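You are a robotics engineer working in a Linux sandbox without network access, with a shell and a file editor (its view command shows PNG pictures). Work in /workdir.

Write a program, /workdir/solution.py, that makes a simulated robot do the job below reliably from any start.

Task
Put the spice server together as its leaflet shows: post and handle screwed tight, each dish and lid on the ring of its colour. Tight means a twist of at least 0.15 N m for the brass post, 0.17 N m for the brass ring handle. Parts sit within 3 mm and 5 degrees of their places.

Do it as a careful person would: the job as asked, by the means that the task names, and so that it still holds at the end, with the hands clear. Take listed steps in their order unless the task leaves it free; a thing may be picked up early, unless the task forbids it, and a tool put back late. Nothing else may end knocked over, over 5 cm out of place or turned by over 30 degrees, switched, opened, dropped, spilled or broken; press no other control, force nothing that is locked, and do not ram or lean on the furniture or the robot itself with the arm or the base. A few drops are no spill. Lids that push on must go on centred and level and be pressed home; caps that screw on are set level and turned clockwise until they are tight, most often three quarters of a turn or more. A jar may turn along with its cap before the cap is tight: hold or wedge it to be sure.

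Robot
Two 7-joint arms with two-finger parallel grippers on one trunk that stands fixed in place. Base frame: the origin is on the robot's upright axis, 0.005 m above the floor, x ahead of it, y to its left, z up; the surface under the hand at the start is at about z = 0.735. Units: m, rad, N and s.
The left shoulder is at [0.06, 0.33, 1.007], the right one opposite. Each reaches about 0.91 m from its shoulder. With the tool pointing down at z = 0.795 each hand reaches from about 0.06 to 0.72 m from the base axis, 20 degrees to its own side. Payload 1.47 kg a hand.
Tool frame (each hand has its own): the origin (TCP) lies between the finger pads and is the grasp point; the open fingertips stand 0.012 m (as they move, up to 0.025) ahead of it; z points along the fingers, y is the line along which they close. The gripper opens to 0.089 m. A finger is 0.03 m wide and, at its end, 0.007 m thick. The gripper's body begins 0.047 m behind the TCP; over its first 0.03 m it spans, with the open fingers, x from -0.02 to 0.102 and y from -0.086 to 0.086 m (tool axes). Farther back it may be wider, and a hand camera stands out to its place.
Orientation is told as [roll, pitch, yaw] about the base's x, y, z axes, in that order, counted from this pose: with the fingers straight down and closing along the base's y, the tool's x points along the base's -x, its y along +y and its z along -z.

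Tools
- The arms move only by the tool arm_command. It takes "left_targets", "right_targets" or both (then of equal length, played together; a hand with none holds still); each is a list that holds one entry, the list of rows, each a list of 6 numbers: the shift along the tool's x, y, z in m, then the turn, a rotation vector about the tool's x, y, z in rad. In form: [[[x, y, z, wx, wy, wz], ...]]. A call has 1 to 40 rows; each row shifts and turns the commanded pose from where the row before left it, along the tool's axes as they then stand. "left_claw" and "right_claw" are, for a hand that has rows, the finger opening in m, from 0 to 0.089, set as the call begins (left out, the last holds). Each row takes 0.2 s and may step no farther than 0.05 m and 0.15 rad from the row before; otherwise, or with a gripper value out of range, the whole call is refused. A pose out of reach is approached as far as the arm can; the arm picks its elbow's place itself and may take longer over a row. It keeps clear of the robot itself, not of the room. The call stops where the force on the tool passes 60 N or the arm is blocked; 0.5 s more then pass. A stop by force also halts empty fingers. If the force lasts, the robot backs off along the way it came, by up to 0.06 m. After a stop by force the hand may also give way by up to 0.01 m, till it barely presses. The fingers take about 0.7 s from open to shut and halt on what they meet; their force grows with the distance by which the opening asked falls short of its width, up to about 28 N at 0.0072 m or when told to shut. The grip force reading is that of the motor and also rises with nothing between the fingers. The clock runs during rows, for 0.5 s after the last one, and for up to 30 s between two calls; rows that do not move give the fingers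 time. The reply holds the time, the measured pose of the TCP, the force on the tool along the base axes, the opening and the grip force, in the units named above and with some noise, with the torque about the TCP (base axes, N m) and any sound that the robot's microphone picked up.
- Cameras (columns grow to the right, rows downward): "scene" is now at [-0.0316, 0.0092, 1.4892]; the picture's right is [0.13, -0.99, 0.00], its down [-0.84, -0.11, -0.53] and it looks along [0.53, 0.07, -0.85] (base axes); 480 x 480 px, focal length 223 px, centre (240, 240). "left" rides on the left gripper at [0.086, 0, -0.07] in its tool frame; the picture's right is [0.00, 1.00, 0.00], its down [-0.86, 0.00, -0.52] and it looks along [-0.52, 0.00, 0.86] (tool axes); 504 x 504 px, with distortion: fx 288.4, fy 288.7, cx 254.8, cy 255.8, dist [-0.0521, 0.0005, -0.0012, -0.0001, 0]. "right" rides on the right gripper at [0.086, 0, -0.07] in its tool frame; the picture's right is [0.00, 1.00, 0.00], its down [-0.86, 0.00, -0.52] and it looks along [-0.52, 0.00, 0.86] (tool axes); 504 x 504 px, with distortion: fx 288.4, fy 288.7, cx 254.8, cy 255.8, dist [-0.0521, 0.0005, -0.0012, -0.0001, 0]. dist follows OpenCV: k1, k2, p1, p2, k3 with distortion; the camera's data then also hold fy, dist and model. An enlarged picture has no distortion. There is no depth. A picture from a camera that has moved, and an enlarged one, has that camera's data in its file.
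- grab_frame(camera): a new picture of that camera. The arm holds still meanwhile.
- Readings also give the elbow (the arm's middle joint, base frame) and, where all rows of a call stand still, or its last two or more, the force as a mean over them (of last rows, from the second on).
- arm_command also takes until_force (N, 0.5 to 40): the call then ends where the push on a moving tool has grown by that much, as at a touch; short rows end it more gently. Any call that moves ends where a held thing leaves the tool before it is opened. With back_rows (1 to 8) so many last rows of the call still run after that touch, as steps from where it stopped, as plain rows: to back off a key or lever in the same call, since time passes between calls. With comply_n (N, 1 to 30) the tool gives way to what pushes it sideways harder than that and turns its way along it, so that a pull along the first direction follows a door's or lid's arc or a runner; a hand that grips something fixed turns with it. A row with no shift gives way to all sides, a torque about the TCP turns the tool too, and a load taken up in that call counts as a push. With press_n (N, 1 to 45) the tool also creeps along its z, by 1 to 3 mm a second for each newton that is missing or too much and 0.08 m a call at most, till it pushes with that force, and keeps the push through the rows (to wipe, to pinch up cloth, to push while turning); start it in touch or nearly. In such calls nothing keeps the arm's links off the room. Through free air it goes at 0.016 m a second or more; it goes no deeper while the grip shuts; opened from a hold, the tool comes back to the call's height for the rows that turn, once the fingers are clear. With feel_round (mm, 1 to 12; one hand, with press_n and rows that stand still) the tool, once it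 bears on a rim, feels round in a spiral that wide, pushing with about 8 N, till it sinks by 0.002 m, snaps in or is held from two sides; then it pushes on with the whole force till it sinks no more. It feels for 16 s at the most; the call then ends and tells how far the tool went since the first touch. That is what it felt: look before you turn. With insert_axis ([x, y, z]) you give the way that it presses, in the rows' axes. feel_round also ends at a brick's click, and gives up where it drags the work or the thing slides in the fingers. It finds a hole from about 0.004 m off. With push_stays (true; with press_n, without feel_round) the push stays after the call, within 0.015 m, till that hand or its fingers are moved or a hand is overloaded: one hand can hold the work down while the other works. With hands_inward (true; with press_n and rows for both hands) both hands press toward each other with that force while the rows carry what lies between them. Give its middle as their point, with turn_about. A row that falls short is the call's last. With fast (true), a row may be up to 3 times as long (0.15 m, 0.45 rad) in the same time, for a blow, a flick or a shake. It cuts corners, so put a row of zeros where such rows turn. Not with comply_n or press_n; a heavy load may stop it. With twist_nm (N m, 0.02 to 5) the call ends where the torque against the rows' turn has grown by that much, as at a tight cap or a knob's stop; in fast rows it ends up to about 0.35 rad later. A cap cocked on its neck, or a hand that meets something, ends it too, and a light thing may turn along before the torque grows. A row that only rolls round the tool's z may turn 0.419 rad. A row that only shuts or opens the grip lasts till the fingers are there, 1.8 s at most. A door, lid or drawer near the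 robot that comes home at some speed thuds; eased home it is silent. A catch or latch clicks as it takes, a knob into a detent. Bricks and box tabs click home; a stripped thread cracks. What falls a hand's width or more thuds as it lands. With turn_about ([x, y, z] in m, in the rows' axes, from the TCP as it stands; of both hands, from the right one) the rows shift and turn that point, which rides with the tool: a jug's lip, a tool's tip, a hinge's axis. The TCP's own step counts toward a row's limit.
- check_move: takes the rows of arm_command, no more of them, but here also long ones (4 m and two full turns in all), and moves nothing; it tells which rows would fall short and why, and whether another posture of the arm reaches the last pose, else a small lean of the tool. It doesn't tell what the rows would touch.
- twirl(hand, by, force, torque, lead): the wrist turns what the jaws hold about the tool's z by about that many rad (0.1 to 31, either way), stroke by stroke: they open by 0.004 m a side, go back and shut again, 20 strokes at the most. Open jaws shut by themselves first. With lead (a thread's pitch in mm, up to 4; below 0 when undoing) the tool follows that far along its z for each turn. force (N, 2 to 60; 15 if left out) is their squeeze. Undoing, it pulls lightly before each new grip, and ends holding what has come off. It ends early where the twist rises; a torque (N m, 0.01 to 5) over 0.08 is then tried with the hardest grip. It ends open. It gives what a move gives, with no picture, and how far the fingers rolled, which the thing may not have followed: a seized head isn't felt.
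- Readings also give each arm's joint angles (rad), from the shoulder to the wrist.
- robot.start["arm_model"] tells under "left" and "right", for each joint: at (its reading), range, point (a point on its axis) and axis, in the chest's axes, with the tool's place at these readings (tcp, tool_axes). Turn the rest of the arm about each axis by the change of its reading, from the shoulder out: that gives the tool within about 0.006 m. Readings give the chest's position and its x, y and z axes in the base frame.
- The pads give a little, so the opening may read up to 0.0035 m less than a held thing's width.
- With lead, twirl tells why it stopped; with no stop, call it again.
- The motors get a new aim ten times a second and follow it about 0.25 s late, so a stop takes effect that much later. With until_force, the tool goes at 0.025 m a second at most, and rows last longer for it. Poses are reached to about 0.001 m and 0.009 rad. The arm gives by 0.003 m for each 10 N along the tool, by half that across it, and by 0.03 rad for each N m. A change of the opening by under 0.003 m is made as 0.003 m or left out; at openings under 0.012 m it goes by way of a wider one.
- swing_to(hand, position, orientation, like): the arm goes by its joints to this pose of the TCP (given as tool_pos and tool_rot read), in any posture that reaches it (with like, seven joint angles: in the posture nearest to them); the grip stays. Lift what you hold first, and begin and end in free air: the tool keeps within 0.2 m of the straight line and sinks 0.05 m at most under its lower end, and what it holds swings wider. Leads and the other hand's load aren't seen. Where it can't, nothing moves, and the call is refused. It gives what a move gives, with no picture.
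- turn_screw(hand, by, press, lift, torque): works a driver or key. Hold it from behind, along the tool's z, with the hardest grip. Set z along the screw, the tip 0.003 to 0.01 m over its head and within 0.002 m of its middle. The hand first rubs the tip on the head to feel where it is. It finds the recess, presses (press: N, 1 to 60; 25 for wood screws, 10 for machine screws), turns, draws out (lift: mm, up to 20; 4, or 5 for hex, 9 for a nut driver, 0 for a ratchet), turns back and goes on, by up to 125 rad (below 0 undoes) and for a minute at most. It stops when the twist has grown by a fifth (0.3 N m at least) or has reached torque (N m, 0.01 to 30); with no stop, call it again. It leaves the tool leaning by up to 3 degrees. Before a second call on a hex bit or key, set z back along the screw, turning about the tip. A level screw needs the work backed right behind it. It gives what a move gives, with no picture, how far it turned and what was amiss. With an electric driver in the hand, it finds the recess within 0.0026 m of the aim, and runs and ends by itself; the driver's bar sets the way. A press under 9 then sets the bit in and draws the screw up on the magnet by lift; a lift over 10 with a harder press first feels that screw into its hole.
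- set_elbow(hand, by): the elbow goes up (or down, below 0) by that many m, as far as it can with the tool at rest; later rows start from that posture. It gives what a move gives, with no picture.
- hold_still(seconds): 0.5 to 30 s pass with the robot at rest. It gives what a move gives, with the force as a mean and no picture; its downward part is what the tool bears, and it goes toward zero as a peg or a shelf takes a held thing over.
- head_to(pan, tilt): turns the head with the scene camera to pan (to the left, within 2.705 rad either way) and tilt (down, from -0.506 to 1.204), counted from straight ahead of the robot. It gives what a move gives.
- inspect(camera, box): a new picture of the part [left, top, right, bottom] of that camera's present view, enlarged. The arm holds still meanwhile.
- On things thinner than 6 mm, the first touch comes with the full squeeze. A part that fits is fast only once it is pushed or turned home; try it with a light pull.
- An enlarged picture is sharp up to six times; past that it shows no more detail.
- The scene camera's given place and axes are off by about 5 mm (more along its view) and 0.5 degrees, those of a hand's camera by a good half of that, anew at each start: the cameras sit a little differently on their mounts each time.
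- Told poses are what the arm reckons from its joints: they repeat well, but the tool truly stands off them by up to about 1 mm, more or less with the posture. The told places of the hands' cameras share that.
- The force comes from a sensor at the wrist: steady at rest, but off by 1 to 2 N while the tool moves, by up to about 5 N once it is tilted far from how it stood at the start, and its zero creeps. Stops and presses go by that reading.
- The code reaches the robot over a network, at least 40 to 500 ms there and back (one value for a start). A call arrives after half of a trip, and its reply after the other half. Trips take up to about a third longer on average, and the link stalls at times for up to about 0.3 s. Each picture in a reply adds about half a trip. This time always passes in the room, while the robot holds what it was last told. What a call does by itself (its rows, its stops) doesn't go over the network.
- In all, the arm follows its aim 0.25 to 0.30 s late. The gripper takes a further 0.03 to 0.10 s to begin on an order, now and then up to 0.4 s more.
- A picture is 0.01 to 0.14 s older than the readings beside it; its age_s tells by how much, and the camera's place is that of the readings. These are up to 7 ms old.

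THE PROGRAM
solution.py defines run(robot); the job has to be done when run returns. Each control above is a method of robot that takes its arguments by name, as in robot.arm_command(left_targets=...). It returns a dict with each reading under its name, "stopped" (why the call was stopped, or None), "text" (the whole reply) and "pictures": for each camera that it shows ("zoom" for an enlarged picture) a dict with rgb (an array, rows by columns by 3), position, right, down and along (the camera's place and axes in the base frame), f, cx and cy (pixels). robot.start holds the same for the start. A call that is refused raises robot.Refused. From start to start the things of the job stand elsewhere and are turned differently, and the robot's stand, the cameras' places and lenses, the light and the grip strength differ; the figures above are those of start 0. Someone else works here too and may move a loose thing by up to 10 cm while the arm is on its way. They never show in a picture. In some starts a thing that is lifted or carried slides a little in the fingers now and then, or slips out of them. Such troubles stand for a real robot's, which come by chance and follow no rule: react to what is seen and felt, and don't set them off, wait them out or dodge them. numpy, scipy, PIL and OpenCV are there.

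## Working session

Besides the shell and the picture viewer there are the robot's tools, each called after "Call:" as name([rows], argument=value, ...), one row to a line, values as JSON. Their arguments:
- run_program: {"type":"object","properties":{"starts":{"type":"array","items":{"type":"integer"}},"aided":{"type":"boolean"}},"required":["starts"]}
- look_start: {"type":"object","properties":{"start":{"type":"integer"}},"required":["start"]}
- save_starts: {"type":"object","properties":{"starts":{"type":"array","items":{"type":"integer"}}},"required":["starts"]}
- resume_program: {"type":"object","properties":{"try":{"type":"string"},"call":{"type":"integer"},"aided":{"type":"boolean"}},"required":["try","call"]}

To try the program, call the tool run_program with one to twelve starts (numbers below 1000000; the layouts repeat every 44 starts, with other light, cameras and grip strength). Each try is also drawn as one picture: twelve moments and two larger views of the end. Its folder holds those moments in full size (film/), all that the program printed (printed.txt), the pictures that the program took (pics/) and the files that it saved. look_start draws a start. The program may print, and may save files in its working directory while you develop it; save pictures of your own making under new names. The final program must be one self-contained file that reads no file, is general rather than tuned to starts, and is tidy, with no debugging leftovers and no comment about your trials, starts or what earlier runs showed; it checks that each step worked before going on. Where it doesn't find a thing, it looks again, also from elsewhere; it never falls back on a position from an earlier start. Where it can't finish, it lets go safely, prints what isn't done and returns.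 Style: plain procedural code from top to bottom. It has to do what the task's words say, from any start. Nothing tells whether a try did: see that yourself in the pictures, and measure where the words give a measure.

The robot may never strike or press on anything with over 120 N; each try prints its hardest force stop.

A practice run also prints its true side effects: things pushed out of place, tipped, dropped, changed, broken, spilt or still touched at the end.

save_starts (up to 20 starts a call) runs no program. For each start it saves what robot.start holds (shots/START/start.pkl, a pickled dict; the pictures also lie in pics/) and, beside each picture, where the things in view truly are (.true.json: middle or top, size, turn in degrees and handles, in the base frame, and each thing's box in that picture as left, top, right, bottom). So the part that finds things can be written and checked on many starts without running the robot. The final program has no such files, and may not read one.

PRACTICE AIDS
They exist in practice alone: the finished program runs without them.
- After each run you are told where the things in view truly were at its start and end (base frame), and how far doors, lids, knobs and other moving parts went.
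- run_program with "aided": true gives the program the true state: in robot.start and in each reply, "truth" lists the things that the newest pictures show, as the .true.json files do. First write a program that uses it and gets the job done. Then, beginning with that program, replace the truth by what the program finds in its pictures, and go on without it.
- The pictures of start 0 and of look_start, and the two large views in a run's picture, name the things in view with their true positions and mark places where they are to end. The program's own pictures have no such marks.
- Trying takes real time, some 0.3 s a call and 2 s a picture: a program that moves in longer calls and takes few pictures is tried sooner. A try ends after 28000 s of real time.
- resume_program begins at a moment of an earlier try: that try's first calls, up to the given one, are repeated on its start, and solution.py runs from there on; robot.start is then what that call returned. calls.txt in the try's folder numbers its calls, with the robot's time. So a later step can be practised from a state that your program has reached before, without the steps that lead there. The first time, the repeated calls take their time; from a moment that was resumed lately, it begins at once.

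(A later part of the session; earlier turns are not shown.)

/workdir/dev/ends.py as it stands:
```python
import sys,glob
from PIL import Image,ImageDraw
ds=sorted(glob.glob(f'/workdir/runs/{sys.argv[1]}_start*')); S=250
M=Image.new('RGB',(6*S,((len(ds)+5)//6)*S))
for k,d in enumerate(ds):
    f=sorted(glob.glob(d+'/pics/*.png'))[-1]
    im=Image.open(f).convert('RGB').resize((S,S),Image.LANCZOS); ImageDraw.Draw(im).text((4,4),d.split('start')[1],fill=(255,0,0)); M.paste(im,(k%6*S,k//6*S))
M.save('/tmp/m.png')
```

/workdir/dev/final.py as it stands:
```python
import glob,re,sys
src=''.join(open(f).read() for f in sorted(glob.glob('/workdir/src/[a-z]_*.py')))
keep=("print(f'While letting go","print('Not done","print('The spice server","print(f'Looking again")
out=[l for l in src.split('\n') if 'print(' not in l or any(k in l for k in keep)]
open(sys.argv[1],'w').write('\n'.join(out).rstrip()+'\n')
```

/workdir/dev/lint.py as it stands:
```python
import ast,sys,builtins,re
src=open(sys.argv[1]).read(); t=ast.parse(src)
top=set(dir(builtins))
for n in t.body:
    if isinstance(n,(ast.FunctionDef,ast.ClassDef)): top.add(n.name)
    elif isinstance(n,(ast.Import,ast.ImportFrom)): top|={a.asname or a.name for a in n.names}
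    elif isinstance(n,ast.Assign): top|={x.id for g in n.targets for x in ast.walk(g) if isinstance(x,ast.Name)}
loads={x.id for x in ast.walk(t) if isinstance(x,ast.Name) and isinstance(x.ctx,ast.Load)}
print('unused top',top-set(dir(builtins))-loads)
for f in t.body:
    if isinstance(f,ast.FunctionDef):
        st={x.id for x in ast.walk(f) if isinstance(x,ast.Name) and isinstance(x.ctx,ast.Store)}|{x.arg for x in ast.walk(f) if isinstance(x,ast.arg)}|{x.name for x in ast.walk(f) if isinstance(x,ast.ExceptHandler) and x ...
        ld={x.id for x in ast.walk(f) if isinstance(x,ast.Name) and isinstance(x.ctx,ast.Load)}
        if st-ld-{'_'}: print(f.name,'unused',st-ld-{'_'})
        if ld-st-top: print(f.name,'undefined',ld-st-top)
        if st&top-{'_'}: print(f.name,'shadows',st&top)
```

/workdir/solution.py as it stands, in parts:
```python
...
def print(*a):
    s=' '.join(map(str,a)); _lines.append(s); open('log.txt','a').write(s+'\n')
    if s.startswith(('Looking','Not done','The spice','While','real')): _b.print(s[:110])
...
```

```bash
cd /workdir; python3 dev/final.py solution.py; python3 dev/lint.py solution.py; awk 'length>120' solution.py; cp solution.py dev/final_v3.py; rm -rf dev/src_final3; cp -r src dev/src_final3
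python3 - <<'E'
import glob,re
for d in sorted(glob.glob('/workdir/runs/04[678]_*')):
    out=[];tw=[]
    for l in open(d+'/log.txt'):
        if l.startswith('    turned'): tw.append(l.split()[1:])
        if l.startswith('  pin '): out.append('pin' if 'inf' not in l else 'NOPIN')
        if l.startswith('   screwed') and tw and float(tw[-1][0])<4:
            out.append(f"n={len(tw)} togo={tw[-1][0]} last={[t[2] for t in tw[-3:]]} z={l.split()[-1]}".replace("'",'')); tw=[]
    print(d[-4:],*out)
E
python3 dev/ends.py 048
```

```text
unused top {'run'}
3523 pin n=17 togo=-3.07 last=[0.07, 0.16, 0.23] z=0.2] pin n=17 togo=-4.69 last=[0.07, 0.2, 0.25] z=]
3545 pin n=7 togo=-1.29 last=[0.0, 0.07, 0.22] z=0.2] pin n=11 togo=-2.19 last=[0.02, 0.07, 0.38] z=-0.1]
4400 pin n=7 togo=-2.1 last=[0.02, 0.07, 0.23] z=0.1] pin n=8 togo=-1.86 last=[0.02, 0.07, 0.26] z=-0.1]
4402 pin n=6 togo=-0.94 last=[0.0, 0.07, 0.24] z=] pin n=8 togo=-2.19 last=[0.01, 0.07, 0.33] z=-0.2]
4403 pin n=16 togo=-1.83 last=[0.0, 0.07, 0.42] z=0.1] pin n=16 togo=-4.14 last=[0.0, 0.07, 0.25] z=-0.1]
4407 pin n=8 togo=-0.76 last=[0.0, 0.07, 0.25] z=0.2] pin n=9 togo=-1.93 last=[0.01, 0.07, 0.27] z=]
4415 pin n=6 togo=-0.73 last=[0.02, 0.07, 0.25] z=0.1] pin n=9 togo=-1.34 last=[0.01, 0.07, 0.43] z=-0.]
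4416 pin n=7 togo=-0.38 last=[0.0, 0.07, 0.24] z=0.1] pin n=9 togo=-4.87 last=[0.0, 0.07, 0.38] z=-0.3]
4420 pin n=8 togo=-1.92 last=[0.02, 0.07, 0.22] z=0.1]
4425 pin n=7 togo=-1.05 last=[0.01, 0.07, 0.24] z=0.3] pin n=11 togo=-2.84 last=[0.01, 0.07, 0.4] z=]
4429 pin n=6 togo=-2.71 last=[0.0, 0.07, 0.22] z=0.2] pin n=9 togo=-5.06 last=[0.03, 0.07, 0.25] z=-0.2]
4443 pin n=6 togo=-0.77 last=[0.01, 0.07, 0.25] z=] pin n=10 togo=-2.86 last=[0.02, 0.07, 0.25] z=-0.2]
4404 pin n=8 togo=-1.56 last=[0.0, 0.07, 0.27] z=0.1] pin n=8 togo=-2.15 last=[0.03, 0.07, 0.45] z=-0.1]
4406 pin n=7 togo=-1.0 last=[0.01, 0.07, 0.23] z=0.1] pin n=8 togo=-1.67 last=[0.03, 0.07, 0.25] z=-0.1]
4408 pin n=7 togo=-0.67 last=[0.0, 0.07, 0.25] z=0.1] pin n=12 togo=-5.35 last=[0.07, 0.22, 0.44] z=-0.1]
4410 pin n=6 togo=-0.94 last=[0.01, 0.07, 0.29] z=0.] pin n=10 togo=-3.41 last=[0.0, 0.07, 0.4] z=-0.3]
4413 pin n=7 togo=0.25 last=[0.0, 0.07, 0.26] z=0.2] pin n=11 togo=-2.59 last=[0.01, 0.07, 0.46] z=]
4419 pin n=7 togo=-1.7 last=[0.01, 0.07, 0.24] z=0.1] pin n=9 togo=-3.79 last=[0.02, 0.07, 0.25] z=-0.1]
4420 pin n=8 togo=-2.05 last=[0.02, 0.07, 0.24] z=0.1] pin n=10 togo=-2.71 last=[0.04, 0.07, 0.45] z=-0.1]
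4421 pin n=6 togo=-0.85 last=[0.0, 0.07, 0.43] z=0.2] pin n=9 togo=-1.73 last=[0.04, 0.07, 0.25] z=-0.]
4422 pin n=6 togo=-0.96 last=[0.03, 0.07, 0.23] z=] pin n=8 togo=-4.32 last=[0.02, 0.07, 0.46] z=-0.1]
4423 pin n=6 togo=-0.53 last=[0.0, 0.07, 0.34] z=] pin n=9 togo=-1.05 last=[0.02, 0.07, 0.44] z=-0.1]
4426 pin n=7 togo=-0.83 last=[0.01, 0.07, 0.23] z=0.2] pin n=9 togo=-3.92 last=[0.01, 0.07, 0.25] z=]
4428 pin n=7 togo=-0.22 last=[0.02, 0.08, 0.22] z=0.1] pin n=9 togo=-3.22 last=[0.04, 0.07, 0.43] z=-0.3]
4411 pin n=7 togo=-0.65 last=[0.01, 0.07, 0.23] z=0.1] pin n=11 togo=-1.32 last=[0.03, 0.07, 0.44] z=-0.1]
4412 pin n=7 togo=-0.21 last=[0.0, 0.07, 0.26] z=0.3] pin n=10 togo=-1.76 last=[0.02, 0.07, 0.25] z=]
4414 pin n=6 togo=-0.52 last=[0.0, 0.07, 0.25] z=] pin n=11 togo=-2.8 last=[0.01, 0.07, 0.25] z=]
4418 pin n=7 togo=-1.27 last=[0.02, 0.07, 0.22] z=] pin n=10 togo=-2.09 last=[0.03, 0.07, 0.43] z=]
4431 pin n=7 togo=-2.1 last=[0.07, 0.17, 0.22] z=0.1] pin n=10 togo=-4.57 last=[0.01, 0.07, 0.26] z=-0.1]
4432 pin n=7 togo=-0.84 last=[0.01, 0.07, 0.24] z=0.2] pin n=9 togo=-0.54 last=[0.01, 0.07, 0.29] z=-0.2]
4434 pin n=6 togo=-0.66 last=[0.01, 0.07, 0.26] z=] pin n=10 togo=-2.75 last=[0.04, 0.07, 0.26] z=-0.1]
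4436 pin n=8 togo=-5.16 last=[0.04, 0.07, 0.27] z=0.] pin n=10 togo=-2.94 last=[0.01, 0.07, 0.25] z=-0.1]
4437 pin n=6 togo=-1.85 last=[0.02, 0.07, 0.24] z=0.1] pin n=9 togo=-2.47 last=[0.01, 0.07, 0.41] z=]
4438 pin n=8 togo=-0.68 last=[0.0, 0.07, 0.25] z=0.2] pin n=11 togo=-1.11 last=[0.02, 0.07, 0.45] z=]
4439 pin n=7 togo=-3.17 last=[0.0, 0.07, 0.43] z=0.1] pin n=9 togo=-4.5 last=[0.02, 0.07, 0.25] z=]
4441 pin n=7 togo=-0.95 last=[0.0, 0.07, 0.23] z=0.1] pin n=10 togo=-2.81 last=[0.04, 0.07, 0.38] z=-0.1]
```

View /tmp/m.png

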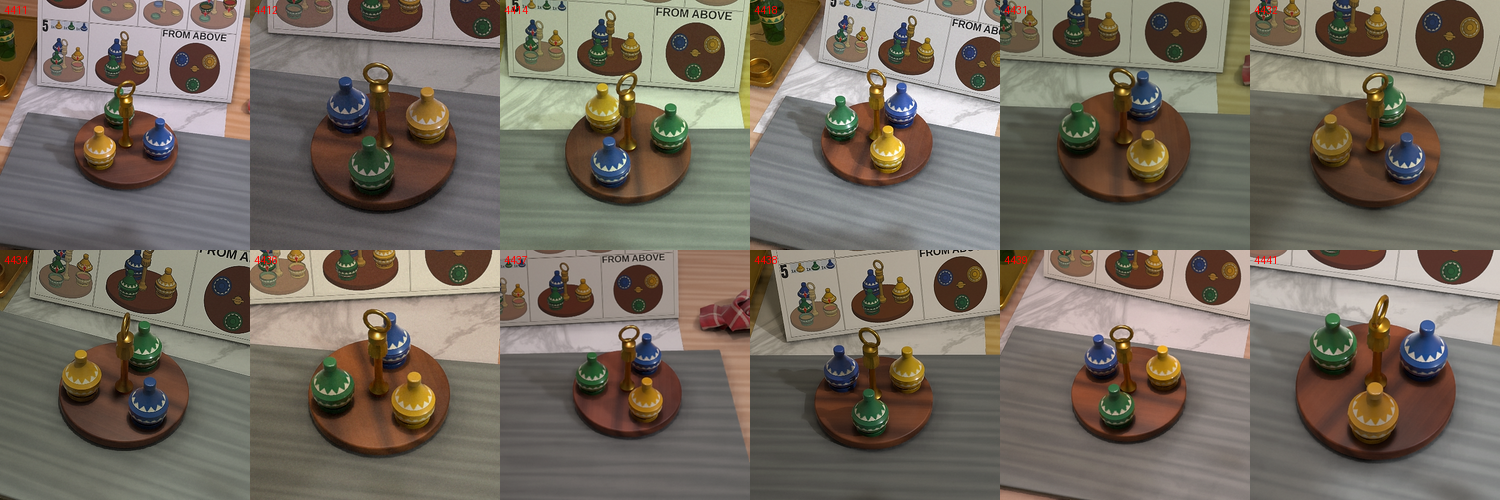

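```bash
cd /workdir && a=$(grep -n "^def viewpoints" solution.py | cut -d: -f1); b=$(grep -n "^def halves" solution.py | cut -d: -f1); sed -n "$((a+12)),${b}p" solution.py; grep -n "print(" solution.py; grep -nE "open\(|pickle|import " solution.py
```

```text
# ---------------------------------------------------------------- finding the stand, the board and the leaflet

def table_grid(height, cell):
    """Points that cover the table at a height."""
    return np.stack(np.meshgrid(np.arange(0.15, 0.95, cell), np.arange(-0.5, 0.65, cell), [height],
                                indexing='ij'), -1)[:, :, 0]


def seen_at(views, images, points):
    """The mean of what the views' images show at points in the room."""
    total, count = 0, 0
    for view, image in zip(views, images):
        pixels, depth = project(view, points)
        free = pixels_at(view['range'], pixels) > depth
        total, count = total + (pixels_at(image, pixels).T * free.T).T, count + free
    return (total.T / np.maximum(count, 1).T).T


def guess_stand(views):
    """Where a cedar disc with a ring of each colour shows best."""
    cell = 0.004
    grid = table_grid(world['level'] + 0.022, cell)
    shown = {paint: seen_at(views, [paint_match(view['hsv'], paint) for view in views], grid)
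             for paint in COLOURS + ('cedar',)}
    wood = ndimage.gaussian_filter(shown['cedar'], 0.045 / cell)
    rings = {colour: ndimage.gaussian_filter(shown[colour], 0.012 / cell) for colour in COLOURS}
    yaws = np.arange(60) * np.pi / 30
    scores = np.array([(wood + 0.1) * np.prod([
        0.1 + ndimage.shift(rings[colour], -(spin(UP, yaw) @ place)[:2] * world['mm'] / cell, order=0)
        for colour, place in RING_PLACES.items()], 0) for yaw in yaws])
    k, i, j = np.unravel_index(np.argmax(scores), scores.shape)
    return dict(kind='stand', p=grid[i, j] - 0.022 * UP, R=spin(UP, yaws[k]))


def board_colour(view):
    """The colour of the surface round the stand."""
    samples = parts['stand']['p'] + 0.125 * np.array([heading(a) for a in np.linspace(1.6, 4.7, 200)])
    return np.median(pixels_at(view['lab'], project(view, samples)[0]), 0)


def balance_colours(views):
    for view in views:
        rgb = cv2.cvtColor(board_colour(view)[None, None], cv2.COLOR_LAB2RGB)[0, 0]
        gains[view['camera']] *= np.clip(BOARD_TINT * rgb.mean() / rgb, 0.88, 1.12)


def first_line(distances, sharpness):
    """How far off the nearest straight line of sharp change runs, and how clearly."""
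    bins = np.arange(0.03, 0.42, 0.002)
    total, count = (np.histogram(distances, bins, weights=weights)[0] for weights in (sharpness, None))
    profile = ndimage.gaussian_filter1d(total / (count + 100), 0.7)
    profile -= ndimage.median_filter(profile, 15)
    k = np.argmax((profile == ndimage.maximum_filter1d(profile, 5)) & (profile > 0.5 * profile.max()))
    return bins[k] + 0.001, profile[k]


def measure_board(views):
    """The board's rectangle, from the nearest straight edge on each side of the stand."""
    centre, changes = parts['stand']['p'], []
    for view in views:
        lab = cv2.GaussianBlur(view['lab'], (0, 0), 1.2)
        change = length(np.hypot(*np.gradient(lab, axis=(0, 1))) * [1, 2, 2]) / (lab[..., 0] + 10)
        changes.append(np.tanh(change / 0.09) ** 2)
    grid = table_grid(world['level'], 0.002).reshape(-1, 3)
    grid = grid[(length(grid - centre) > 0.125) & (length(grid - centre) < 0.46)]
    sharpness = seen_at(views, changes, grid)
    most = -np.inf
    for R in spin(UP, np.radians(np.arange(-25, 25, 0.5))):
        x, y, _ = ((grid - centre) @ R).T
        across, along = abs(y) < 0.21, abs(x + 0.06) < 0.13
        (far, near, left, right), clear = zip(*(first_line(side[band], sharpness[band]) for side, band in
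                                                ((x, across), (-x, across), (y, along), (-y, along))))
        if sum(clear) > most:
            most = sum(clear)
            world['board'] = dict(p=centre + R @ [(far - near) / 2, (left - right) / 2, 0], R=R,
                                  half=np.array([far + near, left + right]) / 2 + 0.0005)


def measure_leaflet(views):
    """The leaning plane behind the board on which the cameras agree about what they see."""
    board = world['board']
    patch = lattice(np.linspace(-0.14, 0.14, 57), np.linspace(0.01, 0.13, 25), [0], 0)[:, :3]
    lights = [np.subtract(*(cv2.GaussianBlur(view['lab'][..., 0], (0, 0), s) for s in (1.2, 6))) for view in views]
    most = -np.inf
    for yaw in bearing(board['R'][:, 0]) + np.radians(np.arange(-14, 15, 1.5)):
        R = leaning(yaw + np.pi, np.radians(70))
        feet = board['p'] + np.outer(board['half'][0] + np.arange(0.03, 0.2, 0.002), board['R'][:, 0])
        shown = np.array([seen_at([view], [light], feet[:, None] + patch @ R.T) for view, light in zip(views, lights)])
        agreement = length(unit(shown - shown.mean(-1, keepdims=True)).sum(0))
        if agreement.max() > most:
            most = agreement.max()
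            world['leaflet'] = dict(p=feet[np.argmax(agreement)], R=R)


# ---------------------------------------------------------------- finding the loose parts

# kind: height in mm of its thickest place, and the tilts in degrees at which it can come to rest
RESTS = {'post': (83, (90, 83, 97, 0)), 'handle': (12, (104, 88, 118, 0)),
         'dish': (22, (0, 25, 64, 95, 180)), 'lid': (18, (0, 20, 115))}
SURE = 0.48    # a part that looks this much like itself needs no further search


def new_part(name, p, R):
    colour, _, kind = name.rpartition(' ')
    return dict(kind=kind, colour=colour, p=p, R=R)


def others_of(name, part, within=0.12):
    """The known parts that are near enough to hide some of this one."""
    return [other for key, other in parts.items() if key != name and distance_to(other, middle_of(part)) < within]


def by_eye(views):
    """The views, grouped by where they were taken from."""
    groups = {}
    for view in views:
        groups.setdefault(next((key for key in groups if length(view['told'] - key) < 0.01), tuple(view['told'])),
                          []).append(view)
    return list(groups.values())


def border(view, point):
    """How far a point lies inside a view, in m."""
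    pixel, depth = project(view, point)
    return min(*pixel, *(view['range'].shape[::-1] - pixel)) * depth / view['f']


def best_views(views, point):
    """From each eye, the view that holds a point best."""
    best = [max(group, key=lambda view: (min(round(border(view, point), 2), 0.05), view['f']))
            for group in by_eye(views)]
    return [view for view in best if border(view, point) > 0.01]


def unlike_table(view):
    """How much each pixel differs from the table top's colour, from 0 to 1."""
    board = world['board']
    beside = lattice(np.linspace(-1, 0.6, 20), [-1.5, -1.35, -1.2, 1.2, 1.35, 1.5], [0], 0)[:, :3]
    beside = board['p'] + beside * [*board['half'], 0] @ board['R'].T
    samples = pixels_at(view['hsv'], project(view, beside)[0])[in_sight(view, beside, ())]
    if len(samples) < 15:
        return 1.0
    hue, saturation, _ = np.median(samples, 0)
    return np.clip(np.hypot((view['hsv'][..., 0] - hue) / 4, (view['hsv'][..., 1] - saturation) / 0.1) - 1, 0, 1)


def paint_spots(views, paint):
    """Places on the table where several views show a paint, the clearest first."""
    grid = np.stack([table_grid(world['level'] + rise, 0.004) for rise in np.arange(-0.004, 0.07, 0.008)], 2)
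    shown = [0.2 + seen_at(group, [paint_match(view['hsv'], paint) * unlike_table(view) - 0.2 for view in group], grid)
             for group in by_eye(views)]
    shown = ndimage.gaussian_filter(np.mean(shown, 0) ** 3, (2, 2, 0.7), mode='nearest')
    peaks = (shown == ndimage.maximum_filter(shown, (11, 11, 11))) & (shown > 0.012)
    spots = grid[peaks]
    outside = np.max(on_board(spots), 0)
    merit = (shown / (0.1 + ndimage.uniform_filter(shown, (30, 30, 1))))[peaks]
    merit /= 1 + (np.maximum(outside, 0) / 0.1) ** 2
    merit *= np.where(distance_to(parts['stand'], spots) < 0.008, 0.3, 1)
    local = (spots - world['leaflet']['p']) @ world['leaflet']['R']
    open_table = ((local[:, 2] > 0.012) | (abs(local[:, 0]) > 0.25)) & (outside < 0.2)
    return list(spots[open_table][np.argsort(-merit[open_table])])


def likeness(part, views, shifts):
    """For each shift of a part, how well its outline divides its paint from other colours."""
    total = np.zeros(len(shifts))
    for view in views:
        edges, count = edges_in_view(part, view, 4.5)
        edges = {key: value[edges['outer']] for key, value in edges.items()}
        moved = project(view, middle_of(part) + shifts)[0] - project(view, middle_of(part))[0]
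        step = 0.002 * edges['normal'] * edges['density'][:, None]
        inner, outer = ((edges['pixel'] + side * step)[:, None] + moved for side in (-1, 1))
        contrast = length(pixels_at(view['lab'], inner) - pixels_at(view['lab'], outer))
        inside, outside = (paints_match(view, part, pixels, edges['paint']) for pixels in (inner, outer))
        total += np.sum(np.minimum(contrast / 15, 1) * inside * (1 - 0.6 * outside), 0) / count
    return total / max(len(views), 1)


def guesses(name, views, spot, tilt):
    """The likeliest poses of a part that rests at a tilt with its thickest place near a spot."""
    rises = np.linspace(-BOARD_THICKNESS, 0, 3)
    if length((spot - parts['stand']['p'])[:2]) < 0.125:
        rises = np.append(np.arange(0, 0.04, 0.005), seat_of(name)[0][2] - world['level'] + np.array([0, 0.005]))
    shifts = lattice(*[0.003 * np.arange(-10, 11) if 'dish' in name else 0.003 * np.arange(-7, 8)] * 2, rises, 0)[:, :3]
    found = []
    count = 24 if name == 'handle' else 1 if tilt in (0, 180) else 48 if name == 'post' else 12
    for toward in np.arange(count) * 2 * np.pi / count:
        part = new_part(name, np.zeros(3), leaning(toward, np.radians(tilt)))
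        part['p'] = spot - to_world(part, RESTS[part['kind']][0] * UP)
        part['p'][2] += world['level'] - outside_of(part)[:, 2].min()
        scores = likeness(part, views, shifts)
        found.append(dict(part, p=part['p'] + shifts[np.argmax(scores)], score=scores.max()))
    return [part for part in sorted(found, key=lambda part: -part['score'])[:2] if part['score'] > 0.25]


def outside_of(part):
    return carried(part_balls(part['kind']), part['p'], part['R'])[:, :3]


def could_rest(part):
    """Whether a part lies on something, without being sunk into it."""
    points = outside_of(part)
    height = points[:, 2].min() - world['level']
    gap = min(distance_to(other, points).min() for other in parts.values())
    return height > -BOARD_THICKNESS - 0.006 and gap > -0.004 and (height < 0.006 or gap < 0.009)


def sureness(part, views):
    """How much a fitted part looks like itself, from 0 to 1. Plain brass says less than a glaze does."""
    outline = np.sqrt(part['score'] * likeness(part, views, np.zeros((1, 3)))[0])
    return outline * part['coat'] * min(1, part['seen'] / 1.5) * (1 if part['colour'] else 0.82)


def look_closer(robot, name, part, views):
    """Fits a part again in enlarged pictures, which join the views."""
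    middle = middle_of(part)
    if all(length(view.get('close_on', 0) - middle) > 0.02 for view in views):
        views += [dict(look(robot, camera, middle, 0.08), close_on=middle) for camera in CAMERAS]
    near = best_views(views, middle)
    end_for_end = dict(part, p=to_world(part, 90 * UP), R=part['R'] * [1, -1, -1])
    poses = [part, end_for_end] if name == 'post' else [part]
    found = max((fit_nearby(pose, near, 0.005, others_of(name, part)) for pose in poses), key=lambda one: one['match'])
    return dict(found, sure=sureness(found, near) * could_rest(found))


def search(robot, name, views, spots):
    """The best fit of a part in its seat, or at any of the spots that no other loose part takes up."""
    best = dict(sure=0.0)
    free = [spot for spot in spots if all(distance_to(parts[key], spot) > 0.01 for key in parts if key != 'stand')]
    for tilt, spot in [(0, seat_of(name)[0]), *product(RESTS[name.split()[-1]][1], free[:10])]:
        near = best_views(views, spot)
        for guess in guesses(name, near, spot, tilt):
            found = fit(guess, near, 0.006, others_of(name, guess), tilt == 0)
            found['sure'] = sureness(found, near) * could_rest(found)
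            if found['sure'] > 0.4 * SURE:
                best = max(best, look_closer(robot, name, found, views), key=lambda part: part['sure'])
        if best['sure'] > SURE:
            break
    return best


def find_parts(robot, names, views):
    """Fits each of these parts where it was, and searches the table for those that are not there."""
    for name in [name for name in names if name in parts]:
        part = parts[name]
        near = best_views(views, middle_of(part))
        parts[name] = found = fit_nearby(part, near, 0.005, others_of(name, part))
        found['sure'] = max(sureness(found, near), SURE * in_place(name) * looks_right(found))
        if found['sure'] < 0.7 * SURE or length(found['p'] - part['p']) > 0.005:
            del parts[name]
    spots = {}
    for name in sorted(set(names) - set(parts), key=lambda name: (' ' not in name, name)):
        paints = ['paprika', 'yellow'] if name == 'yellow dish' else name.split()[:-1] or ['brass']
        spots.update({paint: paint_spots(views, paint) for paint in paints if paint not in spots})
        found = search(robot, name, views, spots[paints[0]][:3 * len(paints) - 3] + spots[paints[-1]])
        if found['sure'] > 0.6 * SURE:
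            parts[name] = found


# ---------------------------------------------------------------- looking

def halves():
1902:            print(f'While letting go: {why}.')
1903:    print('Not done:', ', '.join(undone()) or 'the last check')
1920:                print('The spice server is put together.')
1927:            print(f'Looking again: {why}.')
6:from itertools import islice, product
8:import cv2
9:import numpy as np
10:from scipy import ndimage
11:from scipy.spatial.distance import cdist
12:from scipy.spatial.transform import Rotation
```

Call:
run_program(starts=[4841,4845,4849,4857,4864,4867,4870,4873,4875,4880,4882,4860])

```text
start 4841: the program ran to its end; ended at 1072 s after 664 calls; force stops 0; side effects: none; picture: runs/049_start4841/film.png
truly, at the start (base frame, m): round cedar stand middle [0.535, 0.117, 0.761], turned -97.0 degrees; blue salt dish middle [0.55, 0.354, 0.76], turned -87.0 degrees; small blue cone lid middle [0.556, -0.145, 0.77], turned 20.0 degrees; green cumin dish middle [0.67, 0.344, 0.76], turned 27.0 degrees; small green cone lid middle [0.407, -0.122, 0.77], turned 138.0 degrees; yellow paprika dish middle [0.421, 0.393, 0.76], turned -129.0 degrees; small yellow cone lid middle [0.384, 0.161, 0.77], turned 50.0 degrees; brass post middle [0.408, -0.001, 0.758], turned 50.0 degrees; brass ring handle middle [0.366, 0.291, 0.753], turned 119.0 degrees; grey wooden board middle [0.493, 0.123, 0.739], turned -97.0 degrees
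truly, at the end (base frame, m): round cedar stand middle [0.532, 0.119, 0.761], turned -100.0 degrees; blue salt dish middle [0.571, 0.165, 0.779], turned -102.0 degrees; small blue cone lid middle [0.571, 0.165, 0.814], turned 21.0 degrees; green cumin dish middle [0.473, 0.128, 0.779], turned -32.0 degrees; small green cone lid middle [0.473, 0.128, 0.814], turned 167.0 degrees; yellow paprika dish middle [0.553, 0.062, 0.779], turned 171.0 degrees; small yellow cone lid middle [0.553, 0.062, 0.814], turned 48.0 degrees; brass post middle [0.532, 0.119, 0.817], turned -36.0 degrees; brass ring handle middle [0.532, 0.119, 0.883], turned 75.0 degrees; grey wooden board middle [0.493, 0.123, 0.739], turned -97.0 degrees
The spice server is put together.

start 4845: the program ran to its end; ended at 1016 s after 648 calls; force stops 0; side effects: none; picture: runs/049_start4845/film.png
truly, at the start (base frame, m): round cedar stand middle [0.581, 0.096, 0.762], turned 0.0 degrees; blue salt dish middle [0.516, 0.345, 0.761], turned -96.0 degrees; small blue cone lid middle [0.656, -0.099, 0.772], turned 10.0 degrees; green cumin dish middle [0.632, 0.299, 0.761], turned 104.0 degrees; small green cone lid middle [0.571, -0.116, 0.772], turned -133.0 degrees; yellow paprika dish middle [0.424, 0.249, 0.761], turned 33.0 degrees; small yellow cone lid middle [0.47, -0.115, 0.772], turned 144.0 degrees; brass post middle [0.514, 0.242, 0.758], turned 130.0 degrees; brass ring handle middle [0.429, 0.105, 0.754], turned -48.0 degrees; grey wooden board middle [0.528, 0.115, 0.739], turned -82.0 degrees
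truly, at the end (base frame, m): round cedar stand middle [0.58, 0.096, 0.762], turned 0.0 degrees; blue salt dish middle [0.525, 0.128, 0.781], turned -142.0 degrees; small blue cone lid middle [0.525, 0.128, 0.817], turned 24.0 degrees; green cumin dish middle [0.58, 0.034, 0.781], turned 29.0 degrees; small green cone lid middle [0.58, 0.034, 0.817], turned -114.0 degrees; yellow paprika dish middle [0.634, 0.127, 0.781], turned 125.0 degrees; small yellow cone lid middle [0.634, 0.126, 0.817], turned 172.0 degrees; brass post middle [0.58, 0.096, 0.821], turned -51.0 degrees; brass ring handle middle [0.58, 0.096, 0.889], turned -113.0 degrees
Looking again: a move ended early: stopped in row 6 (left hand): the held thing left the tool; the commanded pose is now the measured one.
The spice server is put together.

start 4849: the program ran to its end; ended at 1104 s after 705 calls; force stops 0; side effects: none; picture: runs/049_start4849/film.png
truly, at the start (base frame, m): round cedar stand middle [0.506, 0.144, 0.77], turned 102.0 degrees; blue salt dish middle [0.301, 0.383, 0.765], turned 143.0 degrees; small blue cone lid middle [0.619, -0.06, 0.78], turned 37.0 degrees; green cumin dish middle [0.554, 0.372, 0.769], turned -5.0 degrees; small green cone lid middle [0.504, -0.107, 0.78], turned -109.0 degrees; yellow paprika dish middle [0.32, 0.242, 0.769], turned -157.0 degrees; small yellow cone lid middle [0.398, -0.107, 0.78], turned -64.0 degrees; brass post middle [0.564, 0.007, 0.767], turned 141.0 degrees; brass ring handle middle [0.294, 0.039, 0.762], turned -51.0 degrees; grey wooden board middle [0.441, 0.111, 0.749], turned -81.0 degrees
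truly, at the end (base frame, m): round cedar stand middle [0.503, 0.144, 0.77], turned 101.0 degrees; blue salt dish middle [0.483, 0.088, 0.788], turned 129.0 degrees; small blue cone lid middle [0.483, 0.088, 0.822], turned 58.0 degrees; green cumin dish middle [0.561, 0.154, 0.788], turned -20.0 degrees; small green cone lid middle [0.561, 0.154, 0.822], turned -79.0 degrees; yellow paprika dish middle [0.465, 0.189, 0.788], turned -100.0 degrees; small yellow cone lid middle [0.466, 0.189, 0.822], turned -32.0 degrees; brass post middle [0.503, 0.144, 0.825], turned 170.0 degrees; brass ring handle middle [0.503, 0.144, 0.89], turned 115.0 degrees; grey wooden board middle [0.441, 0.111, 0.749], turned -81.0 degrees
The spice server is put together.

start 4857: the program ran to its end; ended at 1174 s after 655 calls; force stops 0; side effects: none; picture: runs/049_start4857/film.png
truly, at the start (base frame, m): round cedar stand middle [0.542, 0.001, 0.76], turned -14.0 degrees; blue salt dish middle [0.493, 0.273, 0.759], turned -134.0 degrees; small blue cone lid middle [0.363, -0.076, 0.771], turned 177.0 degrees; green cumin dish middle [0.62, 0.194, 0.759], turned -50.0 degrees; small green cone lid middle [0.45, -0.219, 0.771], turned 93.0 degrees; yellow paprika dish middle [0.423, 0.181, 0.759], turned -35.0 degrees; small yellow cone lid middle [0.337, -0.198, 0.771], turned -138.0 degrees; brass post middle [0.338, 0.131, 0.757], turned -169.0 degrees; brass ring handle middle [0.503, 0.183, 0.751], turned 44.0 degrees; crank knob middle [0.602, -0.468, 0.747], turned -91.0 degrees; red napkin middle [0.731, -0.295, 0.755], its own corners [[0.78, -0.204, 0.732], [0.709, -0.265, 0.731], [0.716, -0.408, 0.731], [0.786, -0.256, 0.731]], 17%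 lying open; grey wooden board middle [0.469, 0.023, 0.736], turned -91.0 degrees; hopper cover middle [0.707, -0.465, 0.74], turned -91.0 degrees; mill drawer middle [0.603, -0.563, 0.749], turned -91.0 degrees; spindle sleeve middle [0.802, -0.471, 0.751], turned -91.0 degrees; grinding ring middle [0.726, -0.565, 0.74], turned -91.0 degrees
truly, at the end (base frame, m): round cedar stand middle [0.545, -0.002, 0.76], turned -17.0 degrees; blue salt dish middle [0.499, 0.049, 0.781], turned -89.0 degrees; small blue cone lid middle [0.5, 0.049, 0.821], turned -154.0 degrees; green cumin dish middle [0.524, -0.067, 0.781], turned -95.0 degrees; small green cone lid middle [0.524, -0.067, 0.821], turned 108.0 degrees; yellow paprika dish middle [0.612, 0.013, 0.781], turned -5.0 degrees; small yellow cone lid middle [0.612, 0.014, 0.821], turned -93.0 degrees; brass post middle [0.545, -0.002, 0.825], turned 71.0 degrees; brass ring handle middle [0.545, -0.002, 0.9], turned -18.0 degrees
Looking again: the post is not where it was.
The spice server is put together.

start 4864: the program ran to its end; ended at 1244 s after 642 calls; force stops 0; side effects: none; picture: runs/049_start4864/film.png
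truly, at the start (base frame, m): round cedar stand middle [0.55, 0.141, 0.772], turned -117.0 degrees; blue salt dish middle [0.475, 0.321, 0.771], turned -87.0 degrees; small blue cone lid middle [0.652, -0.063, 0.783], turned -117.0 degrees; green cumin dish middle [0.62, 0.373, 0.771], turned -92.0 degrees; small green cone lid middle [0.47, -0.068, 0.783], turned -1.0 degrees; yellow paprika dish middle [0.38, 0.344, 0.771], turned 169.0 degrees; small yellow cone lid middle [0.356, -0.145, 0.783], turned -108.0 degrees; brass post middle [0.361, 0.208, 0.769], turned -43.0 degrees; brass ring handle middle [0.413, -0.07, 0.763], turned 98.0 degrees; grey wooden board middle [0.48, 0.118, 0.749], turned -87.0 degrees; red napkin middle [0.762, -0.183, 0.768], its own corners [[0.804, -0.089, 0.744], [0.738, -0.155, 0.743], [0.754, -0.297, 0.743], [0.814, -0.14, 0.743]], 17% lying open; mill drawer middle [0.651, -0.459, 0.761], turned -87.0 degrees; hopper cover middle [0.748, -0.354, 0.752], turned -87.0 degrees
truly, at the end (base frame, m): round cedar stand middle [0.548, 0.141, 0.772], turned -118.0 degrees; blue salt dish middle [0.606, 0.176, 0.792], turned -102.0 degrees; small blue cone lid middle [0.605, 0.176, 0.831], turned 168.0 degrees; green cumin dish middle [0.489, 0.172, 0.792], turned -166.0 degrees; small green cone lid middle [0.488, 0.172, 0.831], turned 29.0 degrees; yellow paprika dish middle [0.55, 0.074, 0.792], turned 124.0 degrees; small yellow cone lid middle [0.55, 0.073, 0.831], turned -137.0 degrees; brass post middle [0.548, 0.141, 0.835], turned 66.0 degrees; brass ring handle middle [0.548, 0.141, 0.909], turned 101.0 degrees; grey wooden board middle [0.48, 0.119, 0.749], turned -87.0 degrees
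The spice server is put together.

start 4867: the program ran to its end; ended at 1268 s after 699 calls; force stops 0; side effects: none; picture: runs/049_start4867/film.png
truly, at the start (base frame, m): round cedar stand middle [0.461, 0.035, 0.762], turned -94.0 degrees; blue salt dish middle [0.376, 0.269, 0.761], turned 31.0 degrees; small blue cone lid middle [0.508, -0.248, 0.76], turned -120.0 degrees; green cumin dish middle [0.608, 0.223, 0.757], turned 80.0 degrees; small green cone lid middle [0.453, -0.109, 0.773], turned -93.0 degrees; yellow paprika dish middle [0.318, 0.169, 0.761], turned 8.0 degrees; small yellow cone lid middle [0.314, -0.182, 0.773], turned -59.0 degrees; brass post middle [0.263, 0.035, 0.755], turned 116.0 degrees; brass ring handle middle [0.465, 0.209, 0.753], turned 80.0 degrees; grey wooden board middle [0.418, 0.038, 0.739], turned -94.0 degrees; red napkin middle [0.673, -0.323, 0.757], its own corners [[0.726, -0.234, 0.734], [0.652, -0.292, 0.733], [0.652, -0.435, 0.733], [0.729, -0.287, 0.733]], 17% lying open; crank knob middle [0.535, -0.49, 0.749], turned -94.0 degrees
truly, at the end (base frame, m): round cedar stand middle [0.465, 0.035, 0.762], turned -101.0 degrees; blue salt dish middle [0.508, 0.084, 0.782], turned 31.0 degrees; small blue cone lid middle [0.508, 0.084, 0.82], turned -90.0 degrees; green cumin dish middle [0.4, 0.047, 0.782], turned 72.0 degrees; small green cone lid middle [0.399, 0.047, 0.82], turned -32.0 degrees; yellow paprika dish middle [0.485, -0.027, 0.782], turned -37.0 degrees; small yellow cone lid middle [0.485, -0.027, 0.82], turned -74.0 degrees; brass post middle [0.465, 0.035, 0.823], turned 35.0 degrees; brass ring handle middle [0.465, 0.035, 0.895], turned -49.0 degrees
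The spice server is put together.

start 4870: the program ran to its end; ended at 1686 s after 750 calls; force stops 0; side effects: none; picture: runs/049_start4870/film.png
truly, at the start (base frame, m): round cedar stand middle [0.535, 0.112, 0.771], turned 7.0 degrees; blue salt dish middle [0.501, 0.409, 0.757], turned -47.0 degrees; small blue cone lid middle [0.597, -0.128, 0.768], turned 160.0 degrees; green cumin dish middle [0.679, 0.394, 0.757], turned -169.0 degrees; small green cone lid middle [0.359, 0.11, 0.781], turned -106.0 degrees; yellow paprika dish middle [0.519, 0.309, 0.77], turned 97.0 degrees; small yellow cone lid middle [0.382, -0.1, 0.774], turned -147.0 degrees; brass post middle [0.333, 0.221, 0.765], turned 159.0 degrees; brass ring handle middle [0.486, -0.124, 0.75], turned -41.0 degrees; crank knob middle [0.581, -0.351, 0.757], turned -95.0 degrees; mill drawer middle [0.575, -0.446, 0.759], turned -95.0 degrees; hopper cover middle [0.686, -0.355, 0.751], turned -95.0 degrees; red napkin middle [0.723, -0.188, 0.766], its own corners [[0.778, -0.1, 0.743], [0.703, -0.156, 0.742], [0.7, -0.299, 0.742], [0.78, -0.152, 0.742]], 17% lying open; grinding ring middle [0.698, -0.457, 0.75], turned -95.0 degrees; spindle sleeve middle [0.781, -0.368, 0.762], turned -95.0 degrees; grey wooden board middle [0.484, 0.149, 0.748], turned -95.0 degrees
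truly, at the end (base frame, m): round cedar stand middle [0.534, 0.113, 0.771], turned 6.0 degrees; blue salt dish middle [0.476, 0.139, 0.79], turned 73.0 degrees; small blue cone lid middle [0.476, 0.139, 0.826], turned -172.0 degrees; green cumin dish middle [0.54, 0.05, 0.79], turned -123.0 degrees; small green cone lid middle [0.539, 0.05, 0.826], turned -106.0 degrees; yellow paprika dish middle [0.585, 0.15, 0.79], turned 82.0 degrees; small yellow cone lid middle [0.585, 0.15, 0.826], turned -127.0 degrees; brass post middle [0.534, 0.113, 0.83], turned -7.0 degrees; brass ring handle middle [0.534, 0.113, 0.899], turned -144.0 degrees; grey wooden board middle [0.484, 0.149, 0.748], turned -95.0 degrees
Looking again: there is no room for this grip on the handle.
Looking again: there is no room for this grip on the handle.
Looking again: there is no room for this grip on the handle.
The spice server is put together.

start 4873: the program ran to its end; ended at 1284 s after 672 calls; force stops 0; side effects: none; picture: runs/049_start4873/film.png
truly, at the start (base frame, m): round cedar stand middle [0.632, 0.12, 0.776], turned -103.0 degrees; blue salt dish middle [0.738, 0.278, 0.775], turned -106.0 degrees; small blue cone lid middle [0.686, -0.158, 0.781], turned 124.0 degrees; green cumin dish middle [0.535, 0.419, 0.771], turned 174.0 degrees; small green cone lid middle [0.548, -0.05, 0.786], turned -103.0 degrees; yellow paprika dish middle [0.492, 0.299, 0.775], turned -103.0 degrees; small yellow cone lid middle [0.455, 0.059, 0.786], turned -125.0 degrees; brass post middle [0.651, 0.253, 0.772], turned -135.0 degrees; brass ring handle middle [0.453, 0.137, 0.767], turned -126.0 degrees; grey wooden board middle [0.584, 0.131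, 0.753], turned -103.0 degrees; crank knob middle [0.616, -0.364, 0.763], turned -103.0 degrees; mill drawer middle [0.597, -0.457, 0.763], turned -103.0 degrees; red napkin middle [0.779, -0.221, 0.772], its own corners [[0.845, -0.142, 0.749], [0.763, -0.188, 0.748], [0.74, -0.329, 0.748], [0.84, -0.194, 0.748]], 17% lying open; hopper cover middle [0.719, -0.382, 0.757], turned -103.0 degrees
truly, at the end (base frame, m): round cedar stand middle [0.633, 0.122, 0.776], turned -107.0 degrees; blue salt dish middle [0.679, 0.165, 0.795], turned -167.0 degrees; small blue cone lid middle [0.68, 0.165, 0.832], turned 120.0 degrees; green cumin dish middle [0.571, 0.141, 0.795], turned 32.0 degrees; small green cone lid middle [0.572, 0.14, 0.832], turned -58.0 degrees; yellow paprika dish middle [0.647, 0.06, 0.795], turned -42.0 degrees; small yellow cone lid middle [0.647, 0.06, 0.832], turned -120.0 degrees; brass post middle [0.633, 0.122, 0.835], turned 106.0 degrees; brass ring handle middle [0.633, 0.122, 0.905], turned -15.0 degrees
The spice server is put together.

start 4875: the program ran to its end; ended at 978 s after 628 calls; force stops 0; side effects: none; picture: runs/049_start4875/film.png
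truly, at the start (base frame, m): round cedar stand middle [0.544, 0.137, 0.776], turned -167.0 degrees; blue salt dish middle [0.431, 0.337, 0.775], turned -111.0 degrees; small blue cone lid middle [0.485, -0.038, 0.786], turned 26.0 degrees; green cumin dish middle [0.517, 0.425, 0.763], turned 21.0 degrees; small green cone lid middle [0.547, -0.153, 0.78], turned -20.0 degrees; yellow paprika dish middle [0.319, 0.273, 0.775], turned 170.0 degrees; small yellow cone lid middle [0.403, -0.114, 0.786], turned 139.0 degrees; brass post middle [0.297, 0.161, 0.767], turned -168.0 degrees; brass ring handle middle [0.41, 0.114, 0.766], turned 121.0 degrees; grey wooden board middle [0.475, 0.122, 0.752], turned -77.0 degrees; crank knob middle [0.699, -0.326, 0.763], turned -78.0 degrees; spice server leaflet middle [0.812, 0.205, 0.878], turned -74.0 degrees
truly, at the end (base frame, m): round cedar stand middle [0.544, 0.139, 0.776], turned -168.0 degrees; blue salt dish middle [0.609, 0.118, 0.796], turned -125.0 degrees; small blue cone lid middle [0.61, 0.118, 0.836], turned 28.0 degrees; green cumin dish middle [0.529, 0.206, 0.796], turned 66.0 degrees; small green cone lid middle [0.529, 0.206, 0.836], turned 24.0 degrees; yellow paprika dish middle [0.493, 0.092, 0.796], turned 96.0 degrees; small yellow cone lid middle [0.492, 0.093, 0.836], turned 139.0 degrees; brass post middle [0.544, 0.139, 0.84], turned 4.0 degrees; brass ring handle middle [0.544, 0.139, 0.915], turned 136.0 degrees; grey wooden board middle [0.475, 0.122, 0.752], turned -77.0 degrees
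The spice server is put together.

start 4880: the program ran to its end; ended at 1226 s after 645 calls; force stops 0; side effects: none; picture: runs/049_start4880/film.png
truly, at the start (base frame, m): round cedar stand middle [0.642, 0.091, 0.77], turned -106.0 degrees; blue salt dish middle [0.653, 0.28, 0.769], turned -106.0 degrees; small blue cone lid middle [0.677, -0.135, 0.78], turned -88.0 degrees; green cumin dish middle [0.76, 0.299, 0.769], turned -16.0 degrees; small green cone lid middle [0.51, -0.075, 0.78], turned 150.0 degrees; yellow paprika dish middle [0.589, 0.393, 0.765], turned -129.0 degrees; small yellow cone lid middle [0.412, -0.12, 0.774], turned 153.0 degrees; brass post middle [0.541, 0.233, 0.766], turned 170.0 degrees; brass ring handle middle [0.486, 0.183, 0.76], turned 58.0 degrees; grey wooden board middle [0.596, 0.105, 0.746], turned -106.0 degrees; crank knob middle [0.611, -0.421, 0.756], turned -105.0 degrees
truly, at the end (base frame, m): round cedar stand middle [0.643, 0.093, 0.77], turned -107.0 degrees; blue salt dish middle [0.692, 0.14, 0.79], turned -17.0 degrees; small blue cone lid middle [0.691, 0.139, 0.829], turned -163.0 degrees; green cumin dish middle [0.578, 0.112, 0.79], turned -47.0 degrees; small green cone lid middle [0.578, 0.112, 0.829], turned 120.0 degrees; yellow paprika dish middle [0.659, 0.028, 0.79], turned -119.0 degrees; small yellow cone lid middle [0.659, 0.029, 0.829], turned -43.0 degrees; brass post middle [0.643, 0.093, 0.833], turned 141.0 degrees; brass ring handle middle [0.643, 0.093, 0.907], turned 90.0 degrees
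The spice server is put together.

start 4882: the program ran to its end; ended at 1032 s after 647 calls; force stops 0; side effects: none; picture: runs/049_start4882/film.png
truly, at the start (base frame, m): round cedar stand middle [0.478, 0.15, 0.76], turned -81.0 degrees; blue salt dish middle [0.445, 0.423, 0.747], turned -80.0 degrees; small blue cone lid middle [0.563, -0.11, 0.758], turned 85.0 degrees; green cumin dish middle [0.546, 0.359, 0.759], turned -5.0 degrees; small green cone lid middle [0.429, -0.025, 0.77], turned -38.0 degrees; yellow paprika dish middle [0.418, 0.323, 0.759], turned 34.0 degrees; small yellow cone lid middle [0.337, -0.109, 0.758], turned 103.0 degrees; brass post middle [0.242, 0.314, 0.749], turned 109.0 degrees; brass ring handle middle [0.312, 0.028, 0.751], turned 136.0 degrees; crank knob middle [0.555, -0.331, 0.748], turned -88.0 degrees; grey wooden board middle [0.412, 0.163, 0.737], turned -91.0 degrees; red napkin middle [0.677, -0.152, 0.755], its own corners [[0.721, -0.058, 0.732], [0.653, -0.123, 0.731], [0.666, -0.265, 0.731], [0.73, -0.11, 0.731]], 17% lying open; mill drawer middle [0.56, -0.425, 0.747], turned -88.0 degrees; hopper cover middle [0.66, -0.323, 0.74], turned -88.0 degrees; spice server leaflet middle [0.732, 0.192, 0.863], turned -84.0 degrees; grinding ring middle [0.683, -0.422, 0.739], turned -88.0 degrees
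truly, at the end (base frame, m): round cedar stand middle [0.48, 0.153, 0.76], turned -81.0 degrees; blue salt dish middle [0.504, 0.214, 0.78], turned -65.0 degrees; small blue cone lid middle [0.504, 0.213, 0.818], turned 86.0 degrees; green cumin dish middle [0.416, 0.142, 0.78], turned -124.0 degrees; small green cone lid middle [0.416, 0.141, 0.818], turned 36.0 degrees; yellow paprika dish middle [0.523, 0.102, 0.78], turned -117.0 degrees; small yellow cone lid middle [0.522, 0.103, 0.818], turned 163.0 degrees; brass post middle [0.48, 0.153, 0.821], turned -65.0 degrees; brass ring handle middle [0.48, 0.153, 0.893], turned 26.0 degrees; grey wooden board middle [0.413, 0.164, 0.737], turned -91.0 degrees; crank knob middle [0.555, -0.331, 0.748], turned -88.0 degrees
Looking again: the yellow dish is not where it was.
The spice server is put together.

start 4860: the program ran to its end; ended at 1299 s after 720 calls; force stops 0; side effects: none; picture: runs/049_start4860/film.png
truly, at the start (base frame, m): round cedar stand middle [0.695, 0.118, 0.772], turned 175.0 degrees; blue salt dish middle [0.632, 0.337, 0.771], turned -24.0 degrees; small blue cone lid middle [0.758, -0.113, 0.783], turned 136.0 degrees; green cumin dish middle [0.785, 0.348, 0.758], turned -79.0 degrees; small green cone lid middle [0.57, -0.124, 0.783], turned -153.0 degrees; yellow paprika dish middle [0.531, 0.078, 0.771], turned 34.0 degrees; small yellow cone lid middle [0.523, -0.042, 0.783], turned -174.0 degrees; brass post middle [0.703, 0.292, 0.768], turned 24.0 degrees; brass ring handle middle [0.45, 0.063, 0.761], turned -111.0 degrees; grey wooden board middle [0.6, 0.104, 0.748], turned -88.0 degrees
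truly, at the end (base frame, m): round cedar stand middle [0.688, 0.116, 0.772], turned 167.0 degrees; blue salt dish middle [0.736, 0.07, 0.792], turned -131.0 degrees; small blue cone lid middle [0.735, 0.07, 0.83], turned -135.0 degrees; green cumin dish middle [0.703, 0.18, 0.792], turned -138.0 degrees; small green cone lid middle [0.704, 0.181, 0.83], turned -167.0 degrees; yellow paprika dish middle [0.624, 0.097, 0.792], turned 34.0 degrees; small yellow cone lid middle [0.624, 0.098, 0.83], turned -174.0 degrees; brass post middle [0.688, 0.116, 0.834], turned -106.0 degrees; brass ring handle middle [0.688, 0.116, 0.907], turned 92.0 degrees
The spice server is put together.
```

```bash
cd /workdir; python3 dev/ends.py 049; cp /tmp/m.png /tmp/ends.png; cat dev/groups.py dev/pics.py; python3 dev/groups.py 049_start4870 330 800 | cut -c1-150 | head -70
```

```text
import sys
L=[l.split() for l in open(f'/workdir/runs/{sys.argv[1]}/calls.txt')]
ins=[(k,l) for k,l in enumerate(L) if l[-1]=='inspect']
groups=[]
for n,(k,l) in enumerate(ins):
    if groups and k==groups[-1][3]+1: groups[-1][2]+=1; groups[-1][3]=k
    else: groups.append([n,float(l[1]),1,k])
print(' '.join(f"{g[0]}@{g[1]:.0f}x{g[2]}" for g in groups if float(sys.argv[2])<g[1]<float(sys.argv[3])))
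import sys,glob
from PIL import Image,ImageDraw
fs=sorted(glob.glob(f'/workdir/runs/{sys.argv[1]}/pics/*.png'))[3:]; C,S=int(sys.argv[2]),int(sys.argv[3]); ids=list(map(int,sys.argv[4:]))
M=Image.new('RGB',(C*S,((len(ids)+C-1)//C)*S))
    im=Image.open(fs[i]).convert('RGB').resize((S,S),Image.LANCZOS); ImageDraw.Draw(im).text((4,4),str(i),fill=(255,0,0)); M.paste(im,(k%C*S,k//C*S))
M.save('/tmp/m.png')
75@438x3 78@460x1 79@530x3 82@535x9 91@569x1 92@577x9 101@614x1 102@624x9 111@648x1 112@652x1 113@658x1 114@662x1 115@692x9 124@785x1 125@795x9
```

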